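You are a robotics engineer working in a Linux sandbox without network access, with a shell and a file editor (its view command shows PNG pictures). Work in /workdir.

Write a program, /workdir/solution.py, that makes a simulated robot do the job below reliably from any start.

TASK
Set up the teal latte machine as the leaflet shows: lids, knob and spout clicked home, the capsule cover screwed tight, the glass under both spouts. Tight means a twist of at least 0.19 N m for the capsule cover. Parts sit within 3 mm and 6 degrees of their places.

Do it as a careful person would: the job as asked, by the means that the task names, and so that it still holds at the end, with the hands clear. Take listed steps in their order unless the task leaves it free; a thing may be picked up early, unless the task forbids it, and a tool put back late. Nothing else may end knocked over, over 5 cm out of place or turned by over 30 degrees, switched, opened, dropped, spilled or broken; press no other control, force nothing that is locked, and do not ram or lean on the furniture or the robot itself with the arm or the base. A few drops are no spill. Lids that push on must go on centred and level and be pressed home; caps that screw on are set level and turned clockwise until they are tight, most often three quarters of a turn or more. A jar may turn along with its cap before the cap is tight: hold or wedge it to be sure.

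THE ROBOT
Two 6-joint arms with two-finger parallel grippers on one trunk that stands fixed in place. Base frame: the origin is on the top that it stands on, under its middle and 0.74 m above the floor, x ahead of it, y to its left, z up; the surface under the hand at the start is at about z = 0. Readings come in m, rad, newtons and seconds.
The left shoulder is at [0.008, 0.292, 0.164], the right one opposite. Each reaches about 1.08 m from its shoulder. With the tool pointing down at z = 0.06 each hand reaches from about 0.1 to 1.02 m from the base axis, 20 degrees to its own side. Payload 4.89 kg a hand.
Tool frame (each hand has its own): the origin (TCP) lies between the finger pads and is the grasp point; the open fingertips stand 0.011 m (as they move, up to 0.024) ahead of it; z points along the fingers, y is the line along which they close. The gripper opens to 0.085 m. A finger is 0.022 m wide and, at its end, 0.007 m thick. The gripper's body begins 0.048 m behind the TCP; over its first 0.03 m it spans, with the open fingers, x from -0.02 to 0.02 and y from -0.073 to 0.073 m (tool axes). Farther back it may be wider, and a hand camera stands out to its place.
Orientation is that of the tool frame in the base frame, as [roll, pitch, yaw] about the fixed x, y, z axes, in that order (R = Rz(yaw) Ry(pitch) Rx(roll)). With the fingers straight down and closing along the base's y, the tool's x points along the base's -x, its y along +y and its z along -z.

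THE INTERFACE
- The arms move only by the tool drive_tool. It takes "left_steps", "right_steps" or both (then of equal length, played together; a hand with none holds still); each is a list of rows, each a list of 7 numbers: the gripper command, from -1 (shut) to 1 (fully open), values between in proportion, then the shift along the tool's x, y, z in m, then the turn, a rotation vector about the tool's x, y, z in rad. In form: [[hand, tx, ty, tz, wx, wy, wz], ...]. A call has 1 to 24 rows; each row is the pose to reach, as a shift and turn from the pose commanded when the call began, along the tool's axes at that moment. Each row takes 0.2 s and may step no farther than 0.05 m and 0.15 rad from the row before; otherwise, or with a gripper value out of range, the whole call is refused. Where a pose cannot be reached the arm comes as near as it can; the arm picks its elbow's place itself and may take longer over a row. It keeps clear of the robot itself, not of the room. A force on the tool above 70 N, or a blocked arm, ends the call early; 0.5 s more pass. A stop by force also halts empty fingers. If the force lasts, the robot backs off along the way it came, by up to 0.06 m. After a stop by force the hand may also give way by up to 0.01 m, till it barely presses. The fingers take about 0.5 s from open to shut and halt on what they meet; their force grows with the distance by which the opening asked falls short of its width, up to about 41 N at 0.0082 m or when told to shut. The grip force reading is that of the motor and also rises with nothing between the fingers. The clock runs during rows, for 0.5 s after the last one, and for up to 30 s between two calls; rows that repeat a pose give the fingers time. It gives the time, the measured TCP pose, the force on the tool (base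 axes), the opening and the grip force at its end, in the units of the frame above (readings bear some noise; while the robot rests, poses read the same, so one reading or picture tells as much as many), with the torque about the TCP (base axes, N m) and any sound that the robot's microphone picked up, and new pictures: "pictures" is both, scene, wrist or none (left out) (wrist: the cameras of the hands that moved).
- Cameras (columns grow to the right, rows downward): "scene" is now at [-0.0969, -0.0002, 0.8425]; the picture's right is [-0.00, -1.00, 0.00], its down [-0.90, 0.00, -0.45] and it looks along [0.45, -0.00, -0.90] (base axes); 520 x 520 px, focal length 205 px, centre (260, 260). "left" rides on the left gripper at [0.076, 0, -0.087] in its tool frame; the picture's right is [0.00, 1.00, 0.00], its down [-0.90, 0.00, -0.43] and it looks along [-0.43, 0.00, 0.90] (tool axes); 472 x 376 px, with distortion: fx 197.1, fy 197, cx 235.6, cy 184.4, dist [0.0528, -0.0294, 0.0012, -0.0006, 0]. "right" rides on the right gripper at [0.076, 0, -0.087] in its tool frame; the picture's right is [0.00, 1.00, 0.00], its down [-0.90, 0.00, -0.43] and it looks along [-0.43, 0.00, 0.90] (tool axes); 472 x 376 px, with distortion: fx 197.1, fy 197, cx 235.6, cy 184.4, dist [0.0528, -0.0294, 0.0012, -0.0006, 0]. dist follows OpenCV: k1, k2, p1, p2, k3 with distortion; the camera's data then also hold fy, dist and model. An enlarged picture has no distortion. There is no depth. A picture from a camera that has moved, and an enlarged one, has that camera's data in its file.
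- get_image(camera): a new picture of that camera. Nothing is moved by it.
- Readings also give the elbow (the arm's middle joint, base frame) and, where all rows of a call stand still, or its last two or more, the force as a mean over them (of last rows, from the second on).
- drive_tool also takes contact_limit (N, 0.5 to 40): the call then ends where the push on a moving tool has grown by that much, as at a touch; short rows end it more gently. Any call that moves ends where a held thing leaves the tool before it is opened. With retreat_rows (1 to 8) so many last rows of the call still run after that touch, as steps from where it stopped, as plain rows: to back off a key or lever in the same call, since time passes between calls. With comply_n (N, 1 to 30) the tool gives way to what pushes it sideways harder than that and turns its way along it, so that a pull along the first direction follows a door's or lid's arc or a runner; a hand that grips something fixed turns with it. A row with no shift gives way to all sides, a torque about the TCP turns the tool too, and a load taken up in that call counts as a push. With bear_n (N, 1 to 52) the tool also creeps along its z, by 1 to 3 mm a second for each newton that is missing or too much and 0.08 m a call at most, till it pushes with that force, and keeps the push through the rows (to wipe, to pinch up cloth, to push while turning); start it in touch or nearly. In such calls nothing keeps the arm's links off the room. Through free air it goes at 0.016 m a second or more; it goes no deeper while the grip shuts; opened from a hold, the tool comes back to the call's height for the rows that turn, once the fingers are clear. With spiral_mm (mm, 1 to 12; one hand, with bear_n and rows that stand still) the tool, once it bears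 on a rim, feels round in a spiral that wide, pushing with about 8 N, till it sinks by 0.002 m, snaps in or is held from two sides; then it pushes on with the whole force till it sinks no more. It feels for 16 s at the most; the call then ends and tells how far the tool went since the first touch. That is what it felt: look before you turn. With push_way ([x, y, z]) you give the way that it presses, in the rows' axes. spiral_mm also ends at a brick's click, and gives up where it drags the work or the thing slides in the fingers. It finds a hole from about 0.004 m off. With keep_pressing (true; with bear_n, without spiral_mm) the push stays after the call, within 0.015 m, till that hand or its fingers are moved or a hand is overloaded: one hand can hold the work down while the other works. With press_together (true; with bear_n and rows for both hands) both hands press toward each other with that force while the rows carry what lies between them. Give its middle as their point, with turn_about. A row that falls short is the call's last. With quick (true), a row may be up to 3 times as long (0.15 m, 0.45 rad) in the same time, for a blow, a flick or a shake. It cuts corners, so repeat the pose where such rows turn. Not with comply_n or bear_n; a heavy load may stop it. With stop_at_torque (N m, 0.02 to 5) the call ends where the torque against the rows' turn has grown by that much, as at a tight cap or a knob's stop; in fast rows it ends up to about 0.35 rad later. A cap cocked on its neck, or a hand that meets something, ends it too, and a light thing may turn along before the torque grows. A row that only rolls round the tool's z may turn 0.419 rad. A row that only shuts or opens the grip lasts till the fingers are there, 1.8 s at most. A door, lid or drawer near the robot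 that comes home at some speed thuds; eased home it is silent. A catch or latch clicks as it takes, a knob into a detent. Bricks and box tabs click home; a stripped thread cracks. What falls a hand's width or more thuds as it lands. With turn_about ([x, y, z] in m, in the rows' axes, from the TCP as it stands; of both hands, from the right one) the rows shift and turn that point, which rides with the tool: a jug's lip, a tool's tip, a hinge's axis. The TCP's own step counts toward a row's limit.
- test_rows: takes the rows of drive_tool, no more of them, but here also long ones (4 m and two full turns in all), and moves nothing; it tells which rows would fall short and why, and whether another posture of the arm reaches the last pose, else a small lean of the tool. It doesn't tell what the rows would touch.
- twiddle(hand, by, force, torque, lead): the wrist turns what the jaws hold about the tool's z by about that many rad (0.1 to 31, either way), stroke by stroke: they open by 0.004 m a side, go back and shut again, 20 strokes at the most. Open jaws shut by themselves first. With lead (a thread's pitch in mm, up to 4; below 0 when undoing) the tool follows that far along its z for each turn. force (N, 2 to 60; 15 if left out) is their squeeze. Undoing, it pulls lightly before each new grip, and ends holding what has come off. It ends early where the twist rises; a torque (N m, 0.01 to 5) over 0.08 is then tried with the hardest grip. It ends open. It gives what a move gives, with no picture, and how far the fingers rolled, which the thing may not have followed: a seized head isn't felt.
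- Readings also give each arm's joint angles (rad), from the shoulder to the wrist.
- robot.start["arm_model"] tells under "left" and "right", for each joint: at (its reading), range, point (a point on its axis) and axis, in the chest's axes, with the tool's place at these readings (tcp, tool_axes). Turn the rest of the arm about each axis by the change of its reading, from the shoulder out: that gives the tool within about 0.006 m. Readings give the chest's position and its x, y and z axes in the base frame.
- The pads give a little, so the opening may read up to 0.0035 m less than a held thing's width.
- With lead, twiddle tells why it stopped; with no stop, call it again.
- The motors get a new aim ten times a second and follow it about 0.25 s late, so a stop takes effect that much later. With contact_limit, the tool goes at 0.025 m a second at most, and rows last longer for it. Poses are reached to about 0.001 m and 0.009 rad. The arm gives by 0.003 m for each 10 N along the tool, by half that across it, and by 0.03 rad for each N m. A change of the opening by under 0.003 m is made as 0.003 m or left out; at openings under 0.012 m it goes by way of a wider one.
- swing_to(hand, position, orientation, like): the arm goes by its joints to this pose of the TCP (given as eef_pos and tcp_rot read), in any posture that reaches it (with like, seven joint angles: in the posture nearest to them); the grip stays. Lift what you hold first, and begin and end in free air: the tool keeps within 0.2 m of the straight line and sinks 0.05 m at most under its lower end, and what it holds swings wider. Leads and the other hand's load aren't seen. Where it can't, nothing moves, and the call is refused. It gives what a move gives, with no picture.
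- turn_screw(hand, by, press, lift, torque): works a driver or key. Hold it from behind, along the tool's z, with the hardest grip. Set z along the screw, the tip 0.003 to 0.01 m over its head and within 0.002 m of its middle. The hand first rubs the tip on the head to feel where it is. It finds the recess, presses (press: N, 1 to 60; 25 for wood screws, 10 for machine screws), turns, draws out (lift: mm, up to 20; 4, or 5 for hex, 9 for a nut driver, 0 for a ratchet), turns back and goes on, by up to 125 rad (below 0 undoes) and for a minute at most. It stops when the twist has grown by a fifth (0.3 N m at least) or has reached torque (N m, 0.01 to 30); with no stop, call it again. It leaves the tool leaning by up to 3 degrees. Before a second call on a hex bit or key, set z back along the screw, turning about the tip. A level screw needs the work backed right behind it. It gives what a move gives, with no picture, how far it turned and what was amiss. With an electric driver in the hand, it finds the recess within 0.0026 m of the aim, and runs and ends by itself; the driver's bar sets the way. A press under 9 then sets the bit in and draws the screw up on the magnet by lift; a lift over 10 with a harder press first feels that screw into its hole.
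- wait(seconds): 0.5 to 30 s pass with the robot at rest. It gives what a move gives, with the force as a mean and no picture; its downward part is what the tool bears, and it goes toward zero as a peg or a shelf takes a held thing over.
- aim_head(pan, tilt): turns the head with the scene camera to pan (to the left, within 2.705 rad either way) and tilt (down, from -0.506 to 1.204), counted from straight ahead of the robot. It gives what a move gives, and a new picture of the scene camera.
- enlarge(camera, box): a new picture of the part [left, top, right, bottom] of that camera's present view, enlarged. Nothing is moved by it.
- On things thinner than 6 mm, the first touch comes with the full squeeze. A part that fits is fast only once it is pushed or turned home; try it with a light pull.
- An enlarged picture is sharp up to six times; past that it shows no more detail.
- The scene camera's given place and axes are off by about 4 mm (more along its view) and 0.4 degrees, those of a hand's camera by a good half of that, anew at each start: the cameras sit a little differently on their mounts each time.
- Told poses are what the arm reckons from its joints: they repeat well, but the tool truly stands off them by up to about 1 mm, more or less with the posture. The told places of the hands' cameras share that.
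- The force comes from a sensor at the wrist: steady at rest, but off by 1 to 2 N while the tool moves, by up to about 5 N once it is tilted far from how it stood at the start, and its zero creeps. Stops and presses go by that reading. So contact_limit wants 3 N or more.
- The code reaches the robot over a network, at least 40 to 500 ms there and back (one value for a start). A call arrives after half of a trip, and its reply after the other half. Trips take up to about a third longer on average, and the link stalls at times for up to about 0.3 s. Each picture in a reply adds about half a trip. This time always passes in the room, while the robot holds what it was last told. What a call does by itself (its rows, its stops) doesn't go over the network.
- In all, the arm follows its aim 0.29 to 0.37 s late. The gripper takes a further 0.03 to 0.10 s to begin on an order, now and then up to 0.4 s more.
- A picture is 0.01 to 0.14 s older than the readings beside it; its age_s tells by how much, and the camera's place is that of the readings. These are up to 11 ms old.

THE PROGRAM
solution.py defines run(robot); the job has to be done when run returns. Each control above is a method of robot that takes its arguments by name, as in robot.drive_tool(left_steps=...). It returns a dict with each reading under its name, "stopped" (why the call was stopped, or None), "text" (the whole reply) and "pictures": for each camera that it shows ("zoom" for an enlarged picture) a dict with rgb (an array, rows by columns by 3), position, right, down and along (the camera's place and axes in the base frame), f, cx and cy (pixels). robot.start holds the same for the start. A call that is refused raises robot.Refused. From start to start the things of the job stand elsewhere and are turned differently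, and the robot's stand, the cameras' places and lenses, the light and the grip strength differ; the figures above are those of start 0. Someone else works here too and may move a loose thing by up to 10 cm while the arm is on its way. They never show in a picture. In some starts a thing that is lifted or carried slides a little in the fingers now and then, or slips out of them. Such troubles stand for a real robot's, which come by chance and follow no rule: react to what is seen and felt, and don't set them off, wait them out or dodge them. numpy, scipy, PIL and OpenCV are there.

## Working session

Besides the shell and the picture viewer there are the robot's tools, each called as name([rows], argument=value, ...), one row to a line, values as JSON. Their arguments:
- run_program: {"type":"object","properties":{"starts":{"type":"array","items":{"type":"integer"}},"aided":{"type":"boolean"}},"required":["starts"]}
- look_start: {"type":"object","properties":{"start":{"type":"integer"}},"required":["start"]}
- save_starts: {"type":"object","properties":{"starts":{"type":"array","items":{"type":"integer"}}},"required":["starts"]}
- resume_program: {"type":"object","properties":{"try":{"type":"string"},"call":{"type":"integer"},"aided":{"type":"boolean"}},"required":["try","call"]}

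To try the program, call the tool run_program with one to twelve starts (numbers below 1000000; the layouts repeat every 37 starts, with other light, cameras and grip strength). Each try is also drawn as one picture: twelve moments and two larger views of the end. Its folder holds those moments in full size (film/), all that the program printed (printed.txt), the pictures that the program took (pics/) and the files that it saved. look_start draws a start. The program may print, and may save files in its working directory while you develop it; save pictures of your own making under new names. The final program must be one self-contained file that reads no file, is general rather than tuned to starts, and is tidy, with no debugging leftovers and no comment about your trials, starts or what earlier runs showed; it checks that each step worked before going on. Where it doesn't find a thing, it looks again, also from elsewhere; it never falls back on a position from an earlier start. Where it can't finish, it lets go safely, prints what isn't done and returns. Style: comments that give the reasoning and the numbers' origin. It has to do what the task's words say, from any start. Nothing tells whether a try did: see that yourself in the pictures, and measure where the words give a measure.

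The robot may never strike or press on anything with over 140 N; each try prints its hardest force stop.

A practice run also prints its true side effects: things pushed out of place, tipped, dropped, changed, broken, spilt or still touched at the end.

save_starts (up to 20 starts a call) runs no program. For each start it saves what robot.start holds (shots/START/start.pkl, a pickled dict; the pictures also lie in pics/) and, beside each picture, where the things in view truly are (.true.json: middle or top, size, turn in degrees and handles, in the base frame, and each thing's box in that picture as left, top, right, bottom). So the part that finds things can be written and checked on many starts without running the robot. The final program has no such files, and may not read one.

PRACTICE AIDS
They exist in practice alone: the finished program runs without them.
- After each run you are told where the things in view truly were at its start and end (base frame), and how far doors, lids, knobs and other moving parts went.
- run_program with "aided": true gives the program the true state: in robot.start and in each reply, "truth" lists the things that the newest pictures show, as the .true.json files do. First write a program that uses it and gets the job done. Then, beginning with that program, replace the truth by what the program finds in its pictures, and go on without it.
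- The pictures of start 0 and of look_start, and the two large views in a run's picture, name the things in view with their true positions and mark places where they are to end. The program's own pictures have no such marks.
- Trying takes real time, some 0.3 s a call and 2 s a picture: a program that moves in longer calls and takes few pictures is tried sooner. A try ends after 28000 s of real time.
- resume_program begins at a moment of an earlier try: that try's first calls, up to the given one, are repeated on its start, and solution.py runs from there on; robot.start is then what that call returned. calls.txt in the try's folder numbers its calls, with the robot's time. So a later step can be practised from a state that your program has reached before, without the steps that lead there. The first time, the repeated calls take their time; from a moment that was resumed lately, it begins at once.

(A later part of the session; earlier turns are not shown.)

```bash
cd /workdir && cat src/i_look.py; cat tools/dv.py; cat dev/w2.py; ls dev
```

```text
# -------------------------------------------------------------- surveying

# A square of the bench, to be searched in one picture, and the places of such squares.
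PATCH = Thing('patch', Shape().mark(110, 110, 0, 10).mark(55, 55, 0, 10))
PATCHES = [shift(x, y) for x in (.1, .3, .5) for y in (-.42, -.22, -.02, .18, .36, .54)]
# From this merit on, a guess is worth a close look.
HUNCH = .33


class Surveyor(Planner):
    """Finds the things: the scene camera gives hunches, which a hand's camera confirms."""

    def __init__(self, robot):
        super().__init__(robot)
        self.ready = False
        self.unfound = set()
        # Where a fallen part has been looked for from several sides.
        self.dug = []

    def idle(self, hand, rests):
        """Bring an arm into one of these rests; if need be, the other arm makes way first."""
        other = self.other(hand)
        for aside in [other.joints, *self.rests(other)[:5]]:
            if self.gets_to(other, [aside]) and self.gets_to(hand, rests):
                return
        raise Trouble(f'no free way for the {hand.side} hand')

    def retire(self, *hands):
        for hand in hands:
            self.idle(hand, self.rests(hand)[:6])

    # --- looking

    def middle_view(self):
        """The scene camera's view of the middle of the bench, up to the leaflet's height."""
        return self.look(None, [(x, y, z) for x, z in ((.2, 0), (.72, .38)) for y in (-.3, .32)], 0)

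    def tiles(self):
        """The scene camera's view of the whole bench, in six pictures that overlap."""
        return [self.look(None, [(x + a, y + b, 0) for a in (-.17, .17) for b in (-.19, .19)], 0)
                for x in (.15, .45) for y in (-.34, .02, .38)]

    def glance(self, thing, pose, hands, margin):
        """A picture of a thing by the first of these cameras that has it in sight as it stands; or None."""
        for hand in hands:
            view = self.outlook(hand)
            sight = view.pose[:3, 3] - pose[:3, 3]
            # At six times, a hand's camera has 1.8 pixels to the millimetre at 0.65 m.
            near = hand is None or norm(sight) < min(.65, 1.5 * sight[2])
            if near and visible(view, thing.shape, pose) > (.6 if thing in (MACHINE, LEAFLET) else .9):
                return self.look(hand, apply(pose, thing.shape.hull), margin)
        return None

    def eye_at(self, hand, point, distance, heading, slant):
        """The tool pose from which the hand's camera looks at this point, this far off the vertical.

        The point is put 15 degrees above the picture's middle, where the fingers don't hide it.
        """
        sight = unit(hand.camera.on_carrier[:3, :3] @ (0, -math.tan(15 * DEG), 1))
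        tool = turn(z=heading) @ turn(y=math.pi - slant + math.asin(-sight[0]))
        return shift(*point) @ tool @ shift(*-(hand.camera.on_carrier[:3, 3] + distance * sight))

    def go_and_see(self, hand, thing, pose, margin, headings=np.arange(8) * 45 * DEG, distance=.38):
        """A picture of a thing from the place that shows most of it for the least way; or None."""
        self.retire(self.other(hand))
        points = apply(pose, thing.shape.hull)
        # Seen from 24 degrees off the vertical, both the top and the sides of a thing show well.
        slants, headings = np.transpose(list(itertools.product(np.array([24, 12, 36]) * DEG, headings)))
        joints = hand.solve([self.eye_at(hand, (points.min(0) + points.max(0)) / 2, distance, heading, slant)
                             for slant, heading in zip(slants, headings)])
        free = self.space(hand).gaps(joints, hand.width, hand.load) > .025
        ways = np.abs(joints - hand.joints) @ (1, 1, 1, .5, .5, .3) + 4 * np.abs(slants - 24 * DEG)
        merits = {k: visible(self.outlook(hand, joints[k]), thing.shape, pose) - .02 * ways[k]
                  for k in np.flatnonzero(free)}
        best = [joints[k] for k in sorted(merits, key=merits.get, reverse=True)[:3] if merits[k] > .2]
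        return self.look(hand, points, margin) if self.gets_to(hand, best) else None

    def handiest(self, pose):
        """The hands, a free and near one first."""
        return sorted(self.hands, key=lambda hand: (bool(hand.load), norm(hand.base * hand.mirror - pose[:3, 3])))

    def look_round(self, hand, thing, pose, margin):
        """Pictures of a thing from three sides, the machine's front among them, as far as the hand gets there."""
        headings = yaw_of(self.places[MACHINE]) + (90 - hand.mirror[1] * np.array([0, -80, 80])) * DEG
        return list(filter(None, (self.go_and_see(hand, thing, pose, margin, heading + np.array([0, -.3, .3]), .33)
                                  for heading in headings)))

    def close_look(self, thing, pose, margin, closer=False):
        """A picture of a thing by a hand's camera; or None."""
        hands = self.handiest(pose)
        views = (self.go_and_see(hand, thing, pose, margin, distance=.28 if closer else .38) for hand in hands)
        return not closer and self.glance(thing, pose, hands, margin) or next(filter(None, views), None)

    # --- the cameras' mounts

    def calibrate(self, hand):
        """Find how the hand's camera really sits, from views of the machine from three sides."""
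        machine = self.places[MACHINE]
        views = self.look_round(hand, MACHINE, machine, .02)
        if len(views) < 2:
            raise Trouble(f'the {hand.side} hand finds no way round the machine')
        spread = np.r_[(10, 10, .3, .03, .03, 1) * MM_DEG, (3.5, 3.5, 3.5, .25, .25, .25) * MM_DEG]
        # The machine may be 20 mm off and the camera 10 mm, as far as from one edge to the next. Each picture
        # by itself shows the sum of both errors; the camera's share turns with the hand, which tells them apart.
        shares, sums, starts = [], [], [np.zeros(12)]
        for view in views:
            found, _ = seek(view, MACHINE.shape, machine, (GUESSED, spread[:6]), machine, 0)
            shares.append(np.c_[(inv(view.told) @ machine)[:2, :2], -np.eye(2)])
            sums.append((inv(view.pose) @ found - inv(view.told) @ machine)[:2, 3])
            starts.append(np.r_[(inv(machine) @ found)[:3, 3], np.zeros(9)])
        for some in (views, *itertools.combinations(views, 2)):
            share, total = (np.concatenate([rows[views.index(view)] for view in some]) for rows in (shares, sums))
            starts.append(np.eye(12)[:, [0, 1, 6, 7]] @ np.linalg.lstsq(share, total, rcond=None)[0])
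        terms = [(view, MACHINE.shape, lambda x, view=view: inv(view.told @ nudge(x[6:])) @ machine @ nudge(x[:6]))
                 for view in views]
        x, met = max((fit(terms, spread, (7, 5, 3, 2, 1.2, .8, .8), start) for start in starts),
                     key=lambda result: result[1])
        if met < SEEN:
            raise Trouble(f'the {hand.side} camera does not show the machine where it was found')
        hand.camera.mount[:] = x[6:]
        self.places[MACHINE] = machine @ nudge(x[:6])

    def get_bearings(self):
        """Find the machine and the leaflet, and by the machine how the three cameras sit."""
        for thing in (MACHINE, LEAFLET, ROOM):
            self.places.pop(thing, None)
        views = [self.middle_view()]
        for hand in (*self.hands, None):
            for worth, thing, pose in candidates(self.attitudes([MACHINE, LEAFLET]), views):
                if worth > FOUND and vacant(thing, pose, self.places):
                    self.places.setdefault(thing, pose)
            if MACHINE in self.places and LEAFLET in self.places:
                break
            if hand is None:
                raise Trouble('the machine and its leaflet are not both in sight')
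            self.retire(hand)
            views = [self.middle_view(), self.look(hand, [(.2, -.5, 0), (.2, .5, 0), (.7, 0, .4)], 0)]
        self.places[ROOM] = self.places[LEAFLET] = find_leaflet(views[0], self.places[LEAFLET])
        # The hunches keep the shoulders off the tall things while the hands go round the machine.
        self.hunches = []
        self.suspect(self.tiles())
        guessed = self.places[MACHINE]
        for hand in self.hands:
            self.calibrate(hand)
        self.retire(*self.hands)
        view, machine = self.middle_view(), self.places[MACHINE]
        # The scene camera's error shifts all things about alike.
        error = shift(*machine[:3, 3] - guessed[:3, 3])
        self.hunches = [(thing, error @ pose) for thing, pose in self.hunches]
        start = np.r_[(inv(view.told) @ error @ view.pose)[:3, 3], view.mount[3:]]
        terms = [(view, MACHINE.shape, lambda x: inv(view.told @ nudge(x)) @ machine)]
        # The base has edges only 4 mm apart, so the fit is also begun a little to each side.
        spread = (4, 4, 6, .4, .4, .4) * MM_DEG
        mount, met = max((fit(terms, spread, (5, 5, 3, 2, 1.2, 1), start + side * step)
                          for step in np.diag(spread)[:3] for side in (-1, 0, 1)), key=lambda result: result[1])
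        if met < SEEN:
            raise Trouble('the scene camera does not show the machine where the hands saw it')
        self.scene.mount[:] = mount
        # The room goes by the first picture, now with the camera's true pose: the leaflet may have been moved since.
        self.places[ROOM] = self.places[LEAFLET] = find_leaflet(views[0], error @ self.places[LEAFLET])
        self.ready = True

    # --- keeping track

    def suspect(self, views):
        self.hunches += [(thing, pose) for worth, thing, pose in candidates(self.attitudes(self.missing()), views)
                         if worth > HUNCH]

    def review(self):
        """Someone else works here too: see that what stands loose, and is in sight, has stayed where it was."""
        for thing, pose in without(self.places, BENCH, MAST, LEAFLET, ROOM).items():
            view = on_bench(thing, pose) and self.glance(thing, pose, [*self.hands, None], .015)
            if view:
                found, met, _ = judge([view], thing, pose)
                if met < .4 or norm(found[:3, 3] - pose[:3, 3]) > 5 * MM:
                    self.lose(thing, pose)
        if view := self.glance(LEAFLET, self.places[LEAFLET], [None], .1):
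            self.places[LEAFLET] = find_leaflet(view, self.places[LEAFLET])

    def follow_hunches(self):
        """Take a close look at each hunch, a closer one where that leaves a doubt, and keep what they show."""
        while hunches := self.open_hunches():
            hunch = thing, pose = hunches[0]
            for closer in (False, True):
                worth, view = 0, self.close_look(*hunch, .04, closer)
                if view:
                    view.places = without(self.with_seated({**self.places, hunch[0]: hunch[1]}), hunch[0])
                    worth, thing, pose = identify(view, self.attitudes(self.missing()), hunch)
                aside = norm((middle_of(thing, pose) - middle_of(*hunch))[:2, 3]) > .015
                if aside or not HUNCH < worth <= FOUND:
                    break
            self.tried.append(hunch)
            # A part that has fallen next to something and fits none of its attitudes well may be held up by it.
            if thing in self.dropped and worth < .55 and self.dig_out(thing, pose if worth > HUNCH else hunch[1]):
                continue
            # Far from the picture's middle, only a very good fit is taken without a second look.
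            if worth > (.7 if aside else self.convincing(thing, pose)):
                self.places[thing] = pose
                self.with_seated(self.places)
            elif aside and worth > HUNCH:
                self.hunches.insert(0, (thing, pose))

    def convincing(self, thing, pose, heaped=False):
        """The merit from which a fit is believed.

        With many attitudes to choose from, a fallen thing fits much else by up to 0.6. So until a whole search has
        failed, more is asked of it where it is heaped, or farther from where it fell than things slide or roll.
        """
        if thing not in self.dropped or self.failures[thing]:
            return FOUND
        far = norm((pose - self.last_seen[thing])[:2, 3]) > .25
        return .62 if far else .56 if heaped else FOUND

    def dig_out(self, part, pose):
        """Look from several sides for a part that may lean or lie on something here. Tells whether it was found."""
        middle, others = middle_of(part, pose)[:3, 3], self.with_seated(without(self.places, BENCH))
        if (part not in PARTS or MACHINE not in others or clearance(apply(pose, part.shape.hull), others).min() > .03
                or any(norm(middle - spot) < .035 for spot in self.dug)):
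            return False
        self.dug.append(middle)
        views = []
        for hand in self.handiest(pose):
            views += self.look_round(hand, part, pose, .06) if len(views) < 2 else []
        for view in views:
            view.places = others
        worth, pose = rummage(views, part, pose) if len(views) > 1 else (0, pose)
        if worth > self.convincing(part, pose, heaped=True):
            self.places[part] = pose
        return part in self.places

    def survey(self, part):
        """Know where everything is. What has been searched for in vain is searched for again when its turn comes."""
        if not self.ready:
            self.get_bearings()
        self.review()
        self.follow_hunches()
        sought = set(self.missing()) - self.unfound | {MACHINE, part}
        patches = sorted(PATCHES, key=lambda patch: min(norm(patch[:3, 3] - point) for point in self.trail))
        for patch in [None] + patches:
            if not sought & set(self.missing()):
                break
            if patch is None:
                self.retire(*[hand for hand in self.hands if not hand.load])
            self.suspect([self.middle_view(), *self.tiles()] if patch is None
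                         else list(filter(None, [self.close_look(PATCH, patch, .03)])))
            self.follow_hunches()
            # What lies on the machine's base doesn't stand out in the pictures of the bench.
            for x, y in itertools.product((-.095, .095), (-.045, .045)) if patch is None else ():
                if part in self.dropped and part in self.missing() and MACHINE in self.places:
                    self.dig_out(part, self.places[MACHINE] @ shift(x, y, .028))
        self.hunches, self.tried, self.dug, self.unfound = [], [], [], set(self.missing())
        for thing in {MACHINE, part} & self.unfound:
            # Next time it is also looked for lying down.
            self.dropped.add(thing)
            self.failures[thing] += 1
            raise Trouble(f'the {thing.name} is nowhere to be seen')
import sys,pickle,glob,os
sys.path.insert(0,'/workdir/tools')
for _f in sorted(glob.glob('/workdir/src/*.py')):
    exec(compile(open(_f).read(),_f,'exec'))
from mont import mont
from PIL import Image
np.set_printoptions(precision=2,suppress=True,linewidth=170)
def draw(view,items,scale=1,label='',reach=None):
    im=cv2.resize(view.rgb,None,fx=scale,fy=scale,interpolation=cv2.INTER_CUBIC).copy()
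    for shape,seen in items:
        s,px,n,d,w=view.edges(shape,seen)
        for p in px:
            cv2.circle(im,tuple(np.round(((p+.5)*scale-.5)*8).astype(int)),6,(255,0,0),-1,cv2.LINE_AA,3)
    cv2.putText(im,label,(3,12),0,.42,(255,255,0),1,cv2.LINE_AA)
    return Image.fromarray(im)
exec(open('/workdir/dev/names.py').read())
BY_NAME={t.name:t for t in PARTS+[MACHINE,BLOCK,LEAFLET,ROOM,BENCH,MAST]}
def load_log(run):
    L=pickle.load(open(glob.glob(f'/workdir/runs/{run}*/log.pkl')[0],'rb'))
    for p in L: p['rgb']=cv2.imdecode(p['rgb'],cv2.IMREAD_UNCHANGED)
    return L
class Fake:
    def __init__(s,i=0): s.start=pickle.load(open(f'/workdir/shots/{i}/start.pkl','rb'))
def job_at(p,start=0):
    j=Job(Fake(start)); j.places={BY_NAME[k]:v for k,v in p['places'].items()}
    for h in j.hands:
        d=p['hands'][h.side]; h.pose=d['pose']; h.joints=d['joints']; h.width=d['width']; h.camera.mount[:]=d['mount']; h.camera.on_carrier=d.get('on_carrier',h.camera.on_carrier); h.load=d['load'] and (BY_NAME[d['load'][0]],d['load'][1])
    j.seated=[BY_NAME[n] for n in p.get('seated',[])]
    j.dropped={BY_NAME[n] for n in p.get('dropped',[])}
    j.scene.mount[:]=p.get('scene_mount',0)
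    if p['cam']=='scene': j.scene.on_carrier=Camera(p,np.eye(4)).on_carrier
    return j
def view_of(p,j=None):
    j=j or job_at(p); h=[h for h in j.hands if h.side==p['cam']]; h=h[0] if h else None
    return j,h,j.outlook(h,picture=p)
import sys; sys.path.insert(0,'tools')
from dv import *
import time
for s in map(int,sys.argv[1:]):
    import json
    T=[]
    for f in glob.glob(f'/workdir/shots/{s}/**/*.true.json',recursive=True):
        d=json.load(open(f)); T+=d if isinstance(d,list) else d.get('things',[])
    TP=true_places(T)
    j=Job(Fake(s)); j.places.update({MACHINE:TP[MACHINE],LEAFLET:TP[LEAFLET],ROOM:TP[LEAFLET]})
    if BLOCK in TP: j.places[BLOCK]=TP[BLOCK]
    j.seated=PARTS[:-1]; j.with_seated(j.places); j.places[GLASS]=TP.get(GLASS,shift(.4,.4))
    j.places.setdefault(BLOCK,shift(.2,-.3))
    for h in j.hands: h.joints=RESTS[1].copy(); h.pose=h.links(h.joints)[0][0]; h.width=.085
    out=[[bool(j.tray_push(h,j.places)) for h in j.hands]]
    j.seated.remove(GRID); home=j.places[GRID]
    for off in (shift(-.005,0,.003)@turn(y=7*DEG),shift(.004,0,.003)@turn(y=-7*DEG),shift(0,-.004,.003)@turn(x=-5*DEG),shift(0,.003,.003)@turn(x=5*DEG)):
        j.places[GRID]=home@off; t=time.time()
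        pl=j.plan(GRID) or j.detour(GRID)
        out.append(pl and f"{pl.hand.side[0]}{pl.grip.tilt} c{pl.cost:.0f}{'B' if pl.spot is not None else ''}" or f"none({len(j.takes(GRID,j.places))})")
    print(s,np.round(j.places[MACHINE][:2,3],2),out,flush=True)
aided.py
c1.py
cases.py
cases1.py
cases2.py
e1.py
e2.py
e3.py
e4.py
heap.py
jolt.py
log.py
m1.py
m2.py
m3.py
m4.py
m5.py
m6.py
mastlook.py
mkatt.py
names.py
only_survey.py
s1.py
s2.py
s3.py
sabo.py
slips.py
t1.py
t10.py
t11.py
t12.py
t13.py
t14.py
t15.py
t16.py
t17.py
t18.py
t19.py
t2.py
t20.py
t21.py
t22.py
t23.py
t24.py
t25.py
t26.py
t27.py
t28.py
t29.py
t3.py
t30.py
t31.py
t32.py
t33.py
t34.py
t35.py
t36.py
t4.py
t40.py
t41.py
t5.py
t50.py
t51.py
t52.py
t53.py
t54.py
t55.py
t56.py
t57.py
t58.py
t59.py
t6.py
t60.py
t61.py
t7.py
t70.py
t71.py
t72.py
t73.py
t74.py
t75.py
t76.py
t77.py
t78.py
t79.py
t8.py
t80.py
t81.py
t82.py
t83.py
t84.py
t85.py
t86.py
t87.py
t88.py
t89.py
t9.py
t90.py
t91.py
t92.py
t93.py
t94.py
t95.py
two.py
u1.py
u10.py
u11.py
u2.py
u3.py
u4.py
u5.py
u6.py
u7.py
u8.py
u9.py
v1.py
v2.py
v3.py
v4.py
v5.py
v6.py
v7.py
v8.py
v9.py
w1.py
w2.py
xlib.py
```

```bash
cd /workdir && cat runs/033_start314/printed.txt | cut -c1-220 | tail -90; cat dev/log.py dev/jolt.py
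```

```text
#151 Trouble: the fingers met something on their way down to the drip grid.
#163 Trouble: the fingers met something on their way down to the drip grid.
#176 Trouble: the fingers met something on their way down to the drip grid.
#190 Trouble: the fingers met something on their way down to the drip grid.
#204 Trouble: the fingers met something on their way down to the drip grid.
#297 Trouble: the water tank has slipped out of the fingers.
#664 JOLT AB out 14 d [-2.  3.] after froth knob
#714 sabotage failed the drip grid does not show where it was
#744 Trouble: the left hand was stopped in row 9 (left hand): the force on the tool changed by as much as was asked.
#758 Trouble: the machine does not show where it was.
#773 TRUTH MOVED latte glass [0.475, 0.277, 0.043] -> [0.455, 0.27, 0.038] tilt 0
#811 Trouble: the left hand was stopped in row 6 (left hand): the force on the tool changed by as much as was asked.
#827 Trouble: the left hand was stopped in row 6 (left hand): the force on the tool changed by as much as was asked.
#877 Trouble: the left hand was stopped in row 6 (left hand): the force on the tool changed by as much as was asked.
#926 Trouble: the left hand was stopped in row 6 (left hand): the force on the tool changed by as much as was asked.
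#942 Trouble: the left hand was stopped in row 6 (left hand): the force on the tool changed by as much as was asked.
#993 Trouble: the left hand was stopped in row 6 (left hand): the force on the tool changed by as much as was asked.
#1010 Trouble: the left hand was stopped in row 6 (left hand): the force on the tool changed by as much as was asked.
#1063 Trouble: the left hand was stopped in row 7 (left hand): the force on the tool changed by as much as was asked.
#1081 Trouble: the left hand was stopped in row 6 (left hand): the force on the tool changed by as much as was asked.
#1129 Trouble: the left hand was stopped in row 6 (left hand): the force on the tool changed by as much as was asked.
#1145 Trouble: the left hand was stopped in row 6 (left hand): the force on the tool changed by as much as was asked.
#1145 Giving up: the glass could not be fitted.
#1155 Not fitted: glass.
#1155 The drip tray and the grid may have slid out of place.
off: ['drip grid 3.2 mm 0 deg', 'glass 334.8 mm 0 deg']
calls 1156 time 3365 cpu 971

import pickle, traceback, os, builtins, time as _time
from PIL import Image as _Image
np.set_printoptions(precision=2,suppress=True,linewidth=200)
DEV={'truth':{},'n':0,'log':[],'job':None,'fits':[],'t':0,'notes':[]}
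os.makedirs('fits',exist_ok=True)
_TR=open('trace.txt','w')
def trace(*a): builtins.print(*a,file=_TR,flush=True)
def print(*a):
    trace('>>>',*a); builtins.print(f"#{DEV['n']}",*a)
SHAPES={id(t.shape):t for t in TRUE_NAMES.values()}
class _Robot:
    def __init__(s,robot): s.robot=robot; s.start=robot.start; s.Refused=robot.Refused
    def __getattr__(s,control):
        def f(**a):
            DEV['n']+=1; r=getattr(s.robot,control)(**a); DEV['last']=r; return r
        return f
_call=Cell.call
def _logged(self,control,**a):
    DEV['job']=self; DEV['last']=None
    try: return _call(self,control,**a)
    finally:
        if DEV['last']: _note(self,control,a,DEV['last'])
def _note(self,control,a,r):
    DEV['t']=r.get('time',DEV['t'])
    for t in r.get('truth') or []:
        o=DEV['truth'].get(t['name']); DEV['truth'][t['name']]=t
        th=TRUE_NAMES.get(t['name'])
        if o and th in self.places and th not in self.seated and DEV.get('stage')!='slide_tray' and norm(np.subtract(o['centre'],t['centre']))>.004 and norm(np.subtract(t['centre'][:2],self.places[th][:2,3]))>(.03 if th is SPOUT else .006): print(f"TRUTH MOVED {t['name']} {o['centre']} -> {t['centre']} tilt {t.get('tilt')}")
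    if DEV.get('stage') in ('press','let_go','press_with_fingertips') and TUBE in self.seated and KNOB in self.seated and SPOUT not in self.seated:
        tp=true_places(DEV['truth'].values())
        if SPOUT in tp and FROTHING_LID in tp: trace(f"    #{DEV['n']} spoutyaw {DEV['stage']} {wrap(yaw_of(tp[SPOUT])-yaw_of(tp[FROTHING_LID]))/DEG:.0f}", 'fresh' if any(TRUE_NAMES.get(t['name']) is SPOUT for t in r.get('truth') or []) else 'stale')
    extra=[l for l in r['text'].split('\n') if l and not l.startswith(('left_','right_','time','chest','head pan','left:','right:','zoom','scene','left joints allow','right joints allow'))]
    h=[x for x in self.hands if x.side+'_steps' in a or a.get('hand')==x.side]
    if h and (r['stopped'] or extra or control!='drive_tool' or DEV.get('all')):
        h=h[0]; txt=' | '.join(extra).replace('the force on the tool changed by as much as was asked; the commanded pose now lies on the row\'s line, as far along as the tool got','TOUCH')
        trace(f"    #{DEV['n']} t={r['time']:.0f} {control} {h.side} p={h.pose[:3,3]*1e3} F={h.force} M={np.array(r[h.side+'_moment'])} w={h.width*1e3:.1f} ff={r[h.side+'_finger_force']}", txt[:330])
    for k,p in r['pictures'].items():
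        DEV['log'].append(dict(p,n=DEV['n'],kind=k,cam=a.get('camera'),truth=dict(DEV['truth']),seen=[t['name'] for t in r.get('truth') or []],stage=DEV.get('stage'),
            places={t.name:P.copy() for t,P in self.places.items()},seated=[t.name for t in self.seated],scene_mount=self.scene.mount.copy(),
            hunches=[(t.name,P.copy()) for t,P in self.hunches],dropped=[t.name for t in self.dropped],
            hands={x.side:dict(pose=x.pose.copy(),joints=x.joints.copy(),width=x.width,mount=x.camera.mount.copy(),on_carrier=x.camera.on_carrier,load=x.load and (x.load[0].name,x.load[1].copy())) for x in self.hands}))
        DEV['log'][-1]['rgb']=cv2.imencode('.png',p['rgb'])[1]
Cell.call=_logged
def _vs(thing,T):
    tr=true_places(DEV['truth'].values()).get(thing)
    return '' if tr is None else f"vs truth {(T[:3,3]-tr[:3,3])*1e3} {wrap(yaw_of(T)-yaw_of(tr),thing.period or 1e-9)/DEG:.1f}"
def _save(v,shape,T,label):
    im=v.rgb.copy()
    for p in v.edges(shape,inv(v.pose)@T)[1]: cv2.circle(im,tuple(np.round(p*8).astype(int)),6,(255,0,0),-1,cv2.LINE_AA,3)
    cv2.putText(im,f"{DEV['n']} {label}",(3,14),0,.5,(255,255,0),1,cv2.LINE_AA)
    _Image.fromarray(im).save(f"fits/{DEV['n']:04d}_{label[:-5].replace(' ','_')}.jpg",quality=85)
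_refit=refit
def refit(view,shape,pose,spread,*a,**k):
    new,met=_refit(view,shape,pose,spread,*a,**k)
    if not DEV.get('seeking') and DEV.get('stage') in ('measure_seat','calibrate'): DEV['fits'].append((view,shape,pose,new,met))
    return new,met
_seek=seek
def seek(view,shape,pose,*a,**k):
    DEV['seeking']=True
    try: new,met=_seek(view,shape,pose,*a,**k)
    finally: DEV['seeking']=False
    if DEV.get('stage') in ('measure','measure_load','check'): DEV['fits'].append((view,shape,pose,new,met))
    return new,met
_fit=fit
def fit(terms,spread,reaches,start=0.):
    x,met=_fit(terms,spread,reaches,start)
    if spread is AS_A_WHOLE: trace(f"    #{DEV['n']} whole met {met:.2f} x {x/MM_DEG}")
    return x,met
_cands=candidates
def candidates(rests,views):
    t0=_time.process_time(); out=_cands(rests,views)
    trace(f"    #{DEV['n']} search {len(rests)} rests, {len(views)} views, {_time.process_time()-t0:.1f} s")
    for m,t,T in out[:16]:
        if m>.3: trace(f"        {m:.2f} {t.name} {T[:3,3]*1e3} lean {lean_of(T)/DEG:.0f} {_vs(t,T)}")
    return out
_ident=identify
def identify(view,things,hunch):
    m,t,T=out=_ident(view,things,hunch)
    trace(f"    #{DEV['n']} identify {hunch[0].name} -> {m:.2f} {t.name} {T[:3,3]*1e3} lean {lean_of(T)/DEG:.0f} {_vs(t,T)}")
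    _save(view,t.shape,T,f"{t.name} {m:.2f}")
    return out
_rum=rummage
def rummage(views,part,hunch):
    t0=_time.process_time(); m,T=out=_rum(views,part,hunch)
    tr=[t for t in DEV['truth'].values() if TRUE_NAMES.get(t['name']) is part]
    off=f"off {(apply(T,(0,0,part.height/2))-tr[0]['centre'])*1e3} true tilt {tr[0]['tilt']}" if tr else ''
    trace(f"    #{DEV['n']} rummage {part.name} {len(views)} views at {hunch[:3,3]*1e3} -> {m:.2f} lean {lean_of(T)/DEG:.0f} {off} {_time.process_time()-t0:.0f} s")
    DEV['log'][-1]['rummage']=(len(views),part.name,hunch)
    _save(views[0],part.shape,T,f"rum {part.name} {m:.2f}")
    return out
_judge=judge
def judge(views,thing,pose):
    r=_judge(views,thing,pose)
    if DEV.get('stage')=='review': trace(f"    #{DEV['n']} review {DEV['log'][-1]['cam']} {thing.name} met {r[1]:.2f} moved {norm(r[0][:3,3]-pose[:3,3])*1e3:.1f}", 'DOUBT' if r[1]<.4 or norm(r[0][:3,3]-pose[:3,3])>.005 else '')
    return r
def _flush():
    F=DEV['fits']; DEV['fits']=[]
    for v,shape,pose,new,met in F:
        key=id(shape)
        thing=SHAPES[key]; name=thing.name
        trace(f"    #{DEV['n']} {DEV.get('was')} {name} met {met:.2f} moved {(new[:3,3]-pose[:3,3])*1e3} {rotvec(inv(pose)@new)/DEG}",_vs(thing,new))
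        _save(v,shape,new,f"{name} {met:.2f}")
def _wrap(name,announce,flush=False,after=None):
    f=getattr(Job,name,None)
    if f is None: return
    def g(self,*a,**k):
        d=[x.name if isinstance(x,Thing) else x.side if isinstance(x,Hand) else f"{x.part.name} [{x.hand.side} cost {x.cost:.1f} tilt {math.asin(np.clip(x.tool[2,0],-1,1))/-DEG:.0f} w {x.grip.width*1e3:.0f}{' BENCH' if x.spot is not None else ''}]" if isinstance(x,Plan) else '' for x in a]
        if announce: trace(f"#{DEV['n']} t={DEV['t']:.0f} == {name}",*d)
        old=DEV.get('stage'); DEV['stage']=name; was=DEV.get('all')
        if name in ('press',): DEV['all']=True
        if flush: DEV['fits']=[]
        try: return f(self,*a,**k)
        finally:
            DEV['stage']=old; DEV['all']=was; DEV['was']=name
            if flush: _flush()
            if after: after(self,*a)
    setattr(Job,name,g)
def _short(self,hand,part,goal=None):
    if hand.load and goal is not None: trace(f"    {part.name}: load - goal {(hand.load_pose[:3,3]-goal[:3,3])*1e3} F={hand.force}")
def _cal(self,hand=None):
    c=hand.camera if hand else self.scene
    if MACHINE in self.places: trace('    mount',c.mount[:3]*1e3,c.mount[3:]/DEG,'machine',_vs(MACHINE,self.places[MACHINE]),'leaflet',_vs(LEAFLET,self.places.get(LEAFLET,np.eye(4))))
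for _n in ('take','put','finish','set_down','slide_tray','press_with_fingertips','screw','back_off','detour','go_and_see','lose','wind_up','tiles','hand_on','righting','parking'): _wrap(_n,True)
_wrap('calibrate',True,True,after=_cal); _wrap('get_bearings',True,after=_cal)
for _n in ('review','follow_hunches','let_go'): _wrap(_n,False)
for _n in ('measure','measure_load','measure_seat','check'): _wrap(_n,False,True)
for _n in ('insert','press'): _wrap(_n,False,after=_short)
_run=run
def run(robot):
    for t in robot.start.get('truth') or []: DEV['truth'][t['name']]=t
    try: _run(_Robot(robot))
    except Exception:
        trace(traceback.format_exc()); builtins.print(traceback.format_exc()[-600:])
    pickle.dump(DEV['log'],open('log.pkl','wb'))
    job=DEV['job']
    if DEV['truth']:
        job.call('get_image',camera='scene')
        TP=true_places(DEV['truth'].values()); W={MACHINE:TP[MACHINE]}; bad=[]
        for p in PARTS:
            W[p]=W[p.host]@p.seat; d=inv(W[p])@TP[p]; yaw=wrap(yaw_of(d),p.period if len(p.turns)<3 else 1e-9)/DEG
            trace('final',p.name,d[:3,3]*1e3,round(yaw,1))
            if norm(d[:3,3])>.0025 or abs(yaw)>4: bad.append(f"{p.name} {norm(d[:3,3])*1e3:.1f} mm {yaw:.0f} deg")
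        builtins.print('off:',bad if len(bad)<4 else len(bad))
    builtins.print(f"calls {DEV['n']} time {DEV['t']:.0f} cpu {_time.process_time():.0f}")

import random as _random
_R=_random.Random()
for _n in ('put_right',): _wrap(_n,True)
_mg=Job.measure_grid
def _measure_grid(self,view):
    DEV['log'][-1]['grid']=True
    off,met=_mg(self,view)
    TP=true_places(DEV['truth'].values()); H=TP[MACHINE]@TRAY.seat
    tg=[t for t in DEV['truth'].values() if TRUE_NAMES.get(t['name']) is GRID][0]
    c=apply(inv(H@GRID.seat),np.array(tg['centre']))-(0,0,.007)
    tr=apply(inv(H),TP[TRAY][:3,3])
    trace(f"    #{DEV['n']} GRID met {met:.2f} off {off[:3,3]*1e3} lean {lean_of(off)/DEG:.1f} | true {c*1e3} tilt {tg['tilt']} tray {tr*1e3}")
    _save(view,GRID.shape,self.places[GRID]@off,f"grid {met:.2f}")
    if (norm(c[:2])>.003 or c[2]>.0015) and not DEV.get('sabotaged'): print(f"NATURAL JOLT after {self.seated[-1].name}: {c*1e3}")
    return off,met
Job.measure_grid=_measure_grid
def _jolt(self,mode):
    home=self.places[GRID]; k=self.seated.index(GRID); self.seated.remove(GRID)
    M=self.places[MACHINE][:3,:3]
    try:
        self.retire(*self.hands)
        plan=self.plan(GRID)
        if not plan: print('no sabotage plan'); return
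        hand=plan.hand; self.grasp(plan); d=np.zeros(3); out=0
        if 'A' in mode:
            out=_R.choice((.003,.005,.008,.014,.02))
            self.line(hand,shift(*M@(0,-out,0))@hand.pose,.003)
        if 'B' in mode:
            self.line(hand,raised(hand.pose,.0075),.003)
            a=_R.uniform(0,6.28); r=_R.uniform(.003,.007); d=np.array([r*math.cos(a),min(r*math.sin(a),.004+out),0])
            self.line(hand,shift(*M@d)@hand.pose,.003)
        self.let_go(hand)
        print(f"JOLT {mode} out {out*1e3:.0f} d {np.round(d[:2]*1e3)} after {self.seated[-1].name}")
    except Trouble as t: print('sabotage failed',t)
    finally:
        self.places[GRID]=home; self.seated.insert(k,GRID); DEV['sabotaged']=True
_inst=Job.install
def _install(self,part):
    _inst(self,part)
    if not self.shaken or part is GRID: DEV['sabotaged']=GRID not in self.seated
    if part in self.seated and not self.shaken is False and part in DEV['jolts']:
        _jolt(self,DEV['jolts'].pop(part))
Job.install=_install
_run1=_run
def _run(robot):
    _R.seed(int(robot.start['pictures']['scene']['rgb'].sum()))
    DEV['jolts']=dict(zip(_R.sample([TANK_LID,FROTHING_LID,KNOB,SPOUT],JOLTS),_R.sample(['A','B','AB'],JOLTS)))
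    _run1(robot)
JOLTS=2
```

```bash
cd /workdir && cat src/c_kit.py
```

```text
# ------------------------------------------------------------- the gripper
# Sizes in mm and tool axes, measured in pictures that one hand took of the other.

def fingertip(width):
    """How far the fingertips stand ahead of the TCP: they swing on links of 57 mm."""
    return .0245 - .0572 + math.sqrt(.0572 ** 2 - (width / 2 - .005) ** 2)


def finger_joints(width):
    """Half the opening, the fingertip's z, and the (y, z) of the joints of a finger's links."""
    half, tip = width / 2 / MM, fingertip(width) / MM
    knuckle = np.array([57, -64]) + np.array([7, -25]) * width / .085
    return half, tip, np.array([(13, -80), (half + 8, tip - 43), (half + 26, tip - 51), knuckle, (35, -90)])


@functools.lru_cache
def hand_shape(width):
    """What the hand hides from the cameras."""
    half, tip, joints = finger_joints(width)
    shape = Shape().body(18, 34, 12, [(-100, 0), (-50, 4)], edges=None).drum(38, [(-200, 0), (-100, 0)], edges=None)
    for side in (-1, 1):
        shape.box(10.5, 3.3, tip - 38, tip - 1, (0, side * (half + 4)), edges=None)
        shape.box(8, 3, tip - 40, tip - 6, (0, side * (half + 10)), edges=None)
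        for (a, b), depth in zip(zip(joints, joints[1:]), (18, 13, 13, 13)):
            y, z = b - a
            frame = shift(0, side * a[0] * MM, a[1] * MM) @ turn(x=math.atan2(-side * y, z))
            shape.box(depth, 6, -3, math.hypot(y, z) + 3, frame=frame, edges=None)
    return shape


@functools.lru_cache
def hand_balls(width):
    """Balls (x, y, z, radius in m) that fill the hand: those of the fingers, and the rest."""
    half, tip, joints = finger_joints(width)
    fingers = [(x, half + 3.5, tip - z, 3.5) for x in (-7.5, 0, 7.5) for z in (3.5, 11, 21, 33)]
    fingers += [(x, half + 8, tip - z, 5) for x in (-3, 3) for z in (11, 21, 33)]
    body = [(x, *(a + (b - a) * share), 8) for (a, b), depth in zip(zip(joints, joints[1:]), (12, 7, 7, 7))
            for x in (-depth, depth) for share in (.5, 1)]
    body += [(0, 9, -64, 17), (0, 25, -84, 19)]
    fingers, body = (np.vstack([side, np.multiply(side, (1, -1, 1, 1))]) for side in (fingers, body))
    body = np.vstack([body, [(0, 0, -z, 40) for z in (115, 140, 170, 200)],
                      [(-42, 0, -95, 18), (-42, 0, -112, 18), (82, 0, -99, 21), (54, 0, -108, 12)]])
    return fingers * MM, body * MM


@dataclass(eq=False)
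class Grip:
    """The tool's pose in a part's frame, the part's width there, the tilt in degrees, and how little it is liked."""
    tool: np.ndarray
    width: float
    tilt: float
    cost: float


def tool_at(point, yaw, tilt, width):
    """The tool with its fingertips' middle at this point.

    With yaw and tilt 0 the fingers point down and close along y, with the camera towards -x;
    a tilt leans the hand towards its camera's side.
    """
    return shift(*point) @ turn(z=yaw) @ turn(y=math.pi - tilt) @ shift(z=-fingertip(width))


def grips(width, low, yaws=(0,), tilts=(0, 15, -15, 30, -30, 45, -45), ahead=(0,), best_tilt=0, cost=0):
    """Ways to hold a part where it is this wide, with no fingertip lower than 'low' (mm).

    Yaws and tilts are in degrees; 'ahead' moves the fingertips along the pads' width.
    """
    out = []
    for yaw, tilt, step in itertools.product(yaws, tilts, ahead):
        # The lower corner of a tilted pad, which is 22 mm wide, sets the height.
        point = apply(turn(z=yaw * DEG), [step * MM, 0, (low + 11 * abs(math.sin(tilt * DEG))) * MM])
        out.append(Grip(tool_at(point, yaw * DEG, tilt * DEG, width * MM), width * MM, abs(tilt),
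                        cost + abs(tilt - best_tilt) / 15))
    return out


def slanted(width, height, yaws=(0,), tilts=(45, 60, 90, 120, 135, 180), up=0):
    """Ways to hold a fallen part, with the fingertips at this height of its axis (mm), tilted to either side.

    Going from one slant to the opposite one, the hand turns the part by a quarter. 'up' moves the pads
    along their width, away from the bench. Pads that stand square reach 4 mm past the axis.
    """
    return [Grip(tool_at((0, 0, height * MM), yaw * DEG, tilt * DEG, width * MM)
                 @ shift(up * MM * np.sign(tilt), 0, 4 * MM * (tilt % 90 == 0)),
                 width * MM, abs(tilt), abs(abs(tilt) % 90 - 45) / 30)
            for yaw in yaws for tilt in {*tilts, *np.negative(tilts)} - {-180}]


def endwise(width, middle, past, tilts=(0,)):
    """Ways to hold a fallen part with the fingers closing along its axis, at this point (x, z) and so far past it.

    They serve to take it away from what it has rolled against.
    """
    frame = shift(middle[0] * MM, 0, middle[1] * MM)
    return [Grip(frame @ turn(x=side * 90 * DEG) @ grip.tool, grip.width, 90, grip.cost)
            for side in (1, -1) for grip in grips(width, -past, (0, 180), tilts, cost=2)]


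def by_the_nozzle():
    """Ways to hold the spout that lies on its side: by its nozzle, whose axis is 4 mm over the bench.

    The pads' corners reach 3.5 mm past that axis. They close level, though the spout slopes by 4 degrees.
    Unless the camera is on the side of the spout's top, a finger hides its head.
    """
    nozzle = shift(-.053, 0, .004) @ turn(y=28.3 * DEG)
    return [Grip(nozzle @ grip.tool, grip.width, 90, grip.cost + 4 * (grip.tool[2, 0] < 0)) for tilt in (36, 45, 52, 58)
            for grip in slanted(8, 0, (86, 94, 266, 274), (tilt,), up=11 - 3.5 / math.cos(tilt * DEG))]


# ----------------------------------------------------- the machine's parts
# All sizes (mm) were measured in the hand cameras' pictures. A thing's frame stands under
# its middle; the machine's x runs to its right and its y to its back.

class Thing:
    """period: the turn after which it looks the same (0: round). colours: what it looks like.

    rests: how it stands on the bench, with a span of headings. falls: the same for how it may lie after a fall.
    """

    def __init__(self, name, shape, period=2 * math.pi, colours=()):
        self.name, self.shape, self.period, self.colours = name, shape, period, colours
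        self.height = shape.samples[:, 2].max(initial=0)
        self.radius = np.hypot(*shape.samples[:, :2].T).max(initial=0)
        self.rests, self.falls = [(np.eye(4), (0, period))], []


class Part(Thing):
    """A thing that has a seat on a host.

    depth: how far (mm) it sinks between first entering the seat and being home. catch: the last
    stretch of that, which takes a push or a thread.
    """

    def __init__(self, name, shape, period, colours, grips, host, seat, depth, catch=0, round_=False):
        super().__init__(name, shape, period, colours)
        self.grips, self.host = grips, host
        self.seat, self.depth, self.catch = shift(*np.multiply(seat, MM)), depth * MM, catch * MM
        # The turns that make no difference to a grip or to the seat.
        self.turns = [turn(z=a) for a in np.arange(0, 6.28, 15 * DEG if round_ or not period else period)]
        self.fallen_grips = []

    def may_fall(self, attitudes, fallen_grips):
        """Note how it may come to lie, as (roll, pitch, spin about its axis) in degrees, and how it is held then."""
        self.fallen_grips = fallen_grips
        for roll, pitch, spin in np.multiply(attitudes, DEG):
            pose = turn(roll, pitch) @ turn(z=spin)
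            points = apply(pose, self.shape.samples[:, :3])
            middle = (points.min(0) + points.max(0)) / 2
            rest = shift(-middle[0], -middle[1], -points[:, 2].min()) @ pose
            self.falls.append((rest, (0, self.period if lean_of(pose) > 179 * DEG else 2 * math.pi)))


def machine_shape():
    shape = Shape()
    for half, middle in ((58.5, -84.5), (55.5, 87.5)):
        shape.box(half, 85, 3, 28, (middle, 0), hides=False)
    shape.box(29, 47, 3, 28, (3, 38), edges=None, hides=False).line([(-26, -9), (32, -9)], 28)
    shape.box(143, 85, 0, 4, edges=None)
    shape.mark(38.7, 28.2, 0, 28, (95, -45)).mark(43.7, 28.2, 0, 28, (-91, 20)).ring(8, 13, (-91, 20), 1)
    shape.body(41.5, 41.5, 5, [(28, 0), (172, 0), (174, .8), (175, 2.5)], (3, 38), edges='outline')
    shape.body(34, 21, 3, [(138, 0), (172, 0), (173.5, .6), (174.5, 2)], (3, -23.5), edges='outline')
    shape.drum(7, [(127, 3), (138, 0)], (3, -35), edges=None)
    shape.drum(22.5, [(175, 0), (183, 0)], (3, 25.2), edges=None, hides=False)
    shape.ring(22.5, 183, (3, 25.2), 1).ring(20.5, 183, (3, 25.2), -1)
    for i, j in itertools.product(range(-2, 3), repeat=2):
        shape.mark(1.3, 1.3, 0, 175, (3 + 4.7 * i, 25.2 + 4.7 * j), -1)
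    return shape


def grid_shape():
    shape = Shape()
    for slot in range(6):
        shape.mark(19.3, 2, 0, 14, (0, (slot - 2.5) * 9.5)).mark(19.3, 2, 0, 0, (0, (slot - 2.5) * 9.5), face=-1)
    # Each slot fits the next one too, so the slots must not outvote the outline.
    shape.samples[:, 14] *= np.where(np.abs(shape.samples[:, 3]) > .5, .2, 1)
    return shape.box(28, 37, 6, 14).box(24.5, 33.5, 0, 5.5, edges='outline')


def vessel_shape(half, height):
    """A clear box with walls of 2.5 mm, whose rim is lighter than its surroundings."""
    shape = Shape(clear=True).body(half, 27, 4, [(0, 0), (height, 0)], edges='outline')
    return shape.mark(half, 27, 4, height, tone=1).mark(half - 2.5, 24.5, 2, height, tone=-1)


def frothing_lid_shape():
    shape = Shape().box(38, 27.5, 6, 30).box(34.3, 23.6, 0, 6, edges='outline')
    for hole in ((-26, -13), (14, 4)):
        shape.ring(8.3, 30, hole, -1).ring(6, 30, hole, 1).ring(4.8, 30, hole, -1)
    return shape


MACHINE = Thing('machine', machine_shape(), colours=('teal',))
TRAY = Part('drip tray',
            Shape().body(28, 37, 4, [(0, 2), (2, 0), (23.3, 0), (24, .7)], edges='outline', hides=False)
            .hollow(25.6, 34.6, 6, 24, 2).mark(26, 35, 2, 24).mark(23.5, 32.5, 0, 6.4, tone=1),
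            math.pi, ('grey',),
            grips(56, 6, (90,), (12, 20, 28, 0), (-30,), 12) + grips(56, 6, (90,), (-24, -32), (30,), -24, 1.5)
            + grips(56, 6, (90,), cost=2) + grips(74, 6, cost=2),
            MACHINE, (3, -45, 8), 20)
GRID = Part('drip grid', grid_shape(), math.pi, ('grey', 'cream'),
            grips(56, 7, (90,), (12, 18, 26, 34), (-24, -14), 18) + grips(56, 7, (90,), (-34, -42), (24, 14), -34, 1.5)
            + grips(56, 7, (90,), (0,), cost=2) + grips(74, 7, cost=2),
            TRAY, (0, 0, 18), 6)
TANK = Part('water tank', vessel_shape(42.5, 140), math.pi, ('clear',),
            grips(54, 108), MACHINE, (-91, 20, 13), 15)
TANK_LID = Part('tank lid',
                Shape().body(43, 27.5, 2, [(6, 1), (7, 0), (11, 0), (12, 1)], edges='outline')
                .body(21.5, 6, 2.5, [(12, 0), (24.5, 0), (26, 1.5)], edges='outline')
                .box(39.3, 23.7, 0, 6, edges='outline'),
                math.pi, ('grey',), grips(12, 13.5) + grips(43, 13.5, (90,), cost=1.5), TANK, (0, 0, 134), 6, catch=2)
CAPSULE = Part('capsule',
               Shape().drum(18.3, [(0, 0), (1, 0)], edges='outline')
               .drum(14.7, [(1, 0), (23, 2.6), (26, 4.2)], edges='outline').ring(10.5, 26),
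               0, ('purple',), grips(26.5, 10), MACHINE, (3, 25.2, 175), 8)
COVER = Part('capsule cover',
             Shape().drum(27.5, [(0, 0), (32, 0), (34, 2.1)], edges='outline').ring(25.4, 34)
             .body(21.2, 5, 2, [(34, 0), (45, 0), (46, 1)], edges='outline'),
             math.pi, ('grey',), grips(55, 12, tilts=(0, 20, -20)), MACHINE, (3, 25.2, 175), 8, catch=3.3,
             round_=True)
CONTAINER = Part('milk container', vessel_shape(37.5, 95), math.pi, ('clear',),
                 grips(54, 63) + grips(75, 63, (90,), cost=2), MACHINE, (95, -45, 13), 15)
FROTHING_LID = Part('frothing lid', frothing_lid_shape(), 2 * math.pi, ('cream',),
                    grips(55, 9, (0, 180)) + grips(76, 9, (90, 270), cost=2), CONTAINER, (0, 0, 89), 6, catch=2)
TUBE = Part('suction tube',
            Shape().drum(4.3, [(0, 0), (111, 0)], edges='outline')
            .drum(8.05, [(111, 0), (125, 0)]).ring(2, 125, tone=-1),
            0, ('grey', 'cream'), grips(16, 112.5), FROTHING_LID, (14, 4, -81), 111)
KNOB = Part('froth knob',
            Shape().drum(14, [(0, 0), (20, 0), (22, 2)], edges='outline').ring(12, 22).ring(9, 0, face=-1),
            0, ('brown',), grips(28, 4), TUBE, (0, 0, 111), 14, catch=2)
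SPOUT = Part('milk spout',
             Shape().drum(4.3, [(0, 0), (12, 0)], edges='outline')
             .drum(7.9, [(12, 0), (28.2, 0), (30, 1.8)], edges='outline').ring(6.1, 30)
             .rod(4, (0, 0, 20.5), (-46, 0, 17), edges='outline').rod(4, (-46, 0, 17), (-53, 0, 4), edges='outline'),
             2 * math.pi, ('grey',), grips(16, 14.5, (0, 180)), FROTHING_LID, (-26, -13, 18), 12, catch=2)
GLASS = Part('glass',
             Shape(clear=True).drum(27.75, [(0, 5.4), (76.3, 0)], edges='outline')
             .ring(27.75, 76.3, tone=1).ring(24.7, 76.3, tone=-1).ring(19.8, 6.5, tone=1),
             0, ('clear',), grips(52.5, 42, (0,), (-70, -60, -52, -45, -38, 45, 55, 0), best_tilt=-60),
             GRID, (0, -1, 14), 0)
# The leaflet's order.
PARTS = [TRAY, GRID, TANK, TANK_LID, CAPSULE, COVER, CONTAINER, FROTHING_LID, TUBE, KNOB, SPOUT, GLASS]

# The attitudes follow from the shapes. The grid and the tank lid don't stay on their edges: let go
# at 75 degrees, they tip over onto their feet.
FLAT_SIDES = [(90, 0, 0), (0, 90, 0), (180, 0, 0)]
TRAY.may_fall(FLAT_SIDES, slanted(56, 12, (90,)) + slanted(74, 12))
GRID.may_fall([(75, 0, 0), (180, 0, 0)], slanted(56, 4.5, (90,), (135,)) + slanted(56, 3, (90,), (120,))
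              + slanted(56, 9, (90,), (180,)) + slanted(74, 9, tilts=(180,)))
TANK.may_fall(FLAT_SIDES, slanted(54, 115, tilts=(45, 90)) + slanted(54, 25, tilts=(135, 180)))
TANK_LID.may_fall([(75, 0, 0), (0, 75, 0), (147, 0, 0)], slanted(55, 9, tilts=(120, 135, 180))
                  + slanted(78.6, -3, (90,), (130,)) + slanted(78.6, 1, (90,), (180,)))
CAPSULE.may_fall([(0, 105.7, 0), (0, 180, 0)],
                 slanted(26.5, 15, tilts=(45, 60, 75)) + slanted(36.6, 9, tilts=(135, 150, 180)))
COVER.may_fall([(0, 90, spin) for spin in (0, 45, 90, 135)] + [(0, 150, 90), (0, 180, 0)],
               slanted(55, 18) + endwise(46, (0, 23), 3))
CONTAINER.may_fall(FLAT_SIDES, slanted(54, 70, tilts=(45, 90)) + slanted(75, 70, (90,), (45, 90))
                   + slanted(54, 25, tilts=(135, 180)))
FROTHING_LID.may_fall(FLAT_SIDES + [(-90, 0, 0), (0, -90, 0)], slanted(55, 18, (0, 180)) + slanted(76, 18, (90, 270)))
TUBE.may_fall([(0, 88.1, 0)], slanted(16, 118.4, tilts=(60,), up=-2) + slanted(16, 117, tilts=(90,))
              + [grip for height in (30, 60, 90) for grip in slanted(8.6, height, tilts=(90,))])
KNOB.may_fall([(0, 90, 0), (0, 180, 0)], slanted(28, 11) + endwise(22, (0, 11), 3))
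# From its head the spout is brought onto its side, by way of a stand with the arm up from which it rolls over.
SPOUT.may_fall([(90, 0, 4.3), (-90, 0, -4.3), (0, 98, 0), (0, 192, 0)],
               by_the_nozzle() + slanted(15.8, 21, tilts=(45, 140, 180)) + endwise(30, (0, 15), 5, (0, 25, -25))
               + endwise(8, (-27, 18.5), 4.5, (0, 25, -25)))
GLASS.may_fall([(0, 86, 0), (0, 180, 0)], slanted(52.5, 50, tilts=(45, 90)) + slanted(48, 24, tilts=(135, 180))
               + endwise(76, (0, 38), 3))

# The tube and the spout are stuck in a wooden block, at these places; the spout sags in its hole.
BLOCK = Thing('drying block', Shape().box(40, 20, 0, 36, (22.5, 0)).box(22.5, 20, 0, 26, (-40, 0)), colours=('brown',))
IN_BLOCK = {TUBE: shift(.0465, 0, .006), SPOUT: shift(-.0023, 0, .024) @ turn(y=-3 * DEG)}
TUBE.rests = SPOUT.rests = []

# The leaflet (A3) leans back by 28 degrees. Where it stands at first tells where its riser, the bench's
# walls and the pendant lamp are, and from where on the bench belongs to the neighbouring job.
LEAFLET = Thing('leaflet', Shape().box(210, 1, 0, 301, frame=shift(0, -.0925, .1) @ turn(x=-28.3 * DEG)),
                colours=('grey', 'cream'))
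LEAFLET.rests = [(np.eye(4), (-120 * DEG, -60 * DEG))]
ROOM = Thing('room', Shape().box(220, 103, 0, 98, (0, -3), edges=None)
             .box(100, 900, 0, 1500, (-710, 0), edges=None).box(1500, 100, 0, 1500, (0, 195), edges=None)
             .box(300, 60, 0, 75, (740, -200), edges=None).box(300, 120, 0, 380, (880, 0), edges=None)
             .box(200, 400, 0, 200, (990, -300), edges=None)
             .drum(320, [(725, 0), (1400, 0)], (285, -630), edges=None, hides=False))

# In the base frame: the bench's top, and the mast of the scene camera.
BENCH = Thing('bench', Shape().box(2000, 2000, -100, 0, edges=None, hides=False))
MAST = Thing('mast', Shape().drum(51, [(0, 0), (45, 0)], edges=None).drum(44, [(45, 0), (88, 0)], edges=None)
             .box(92, 28, 88, 108, (-17, 0), edges=None).rod(21, (-2, 0, 105), (-100, 0, 515), edges=None)
             .rod(45, (-100, 0, 500), (-130, 0, 900), edges=None, hides=False))
```

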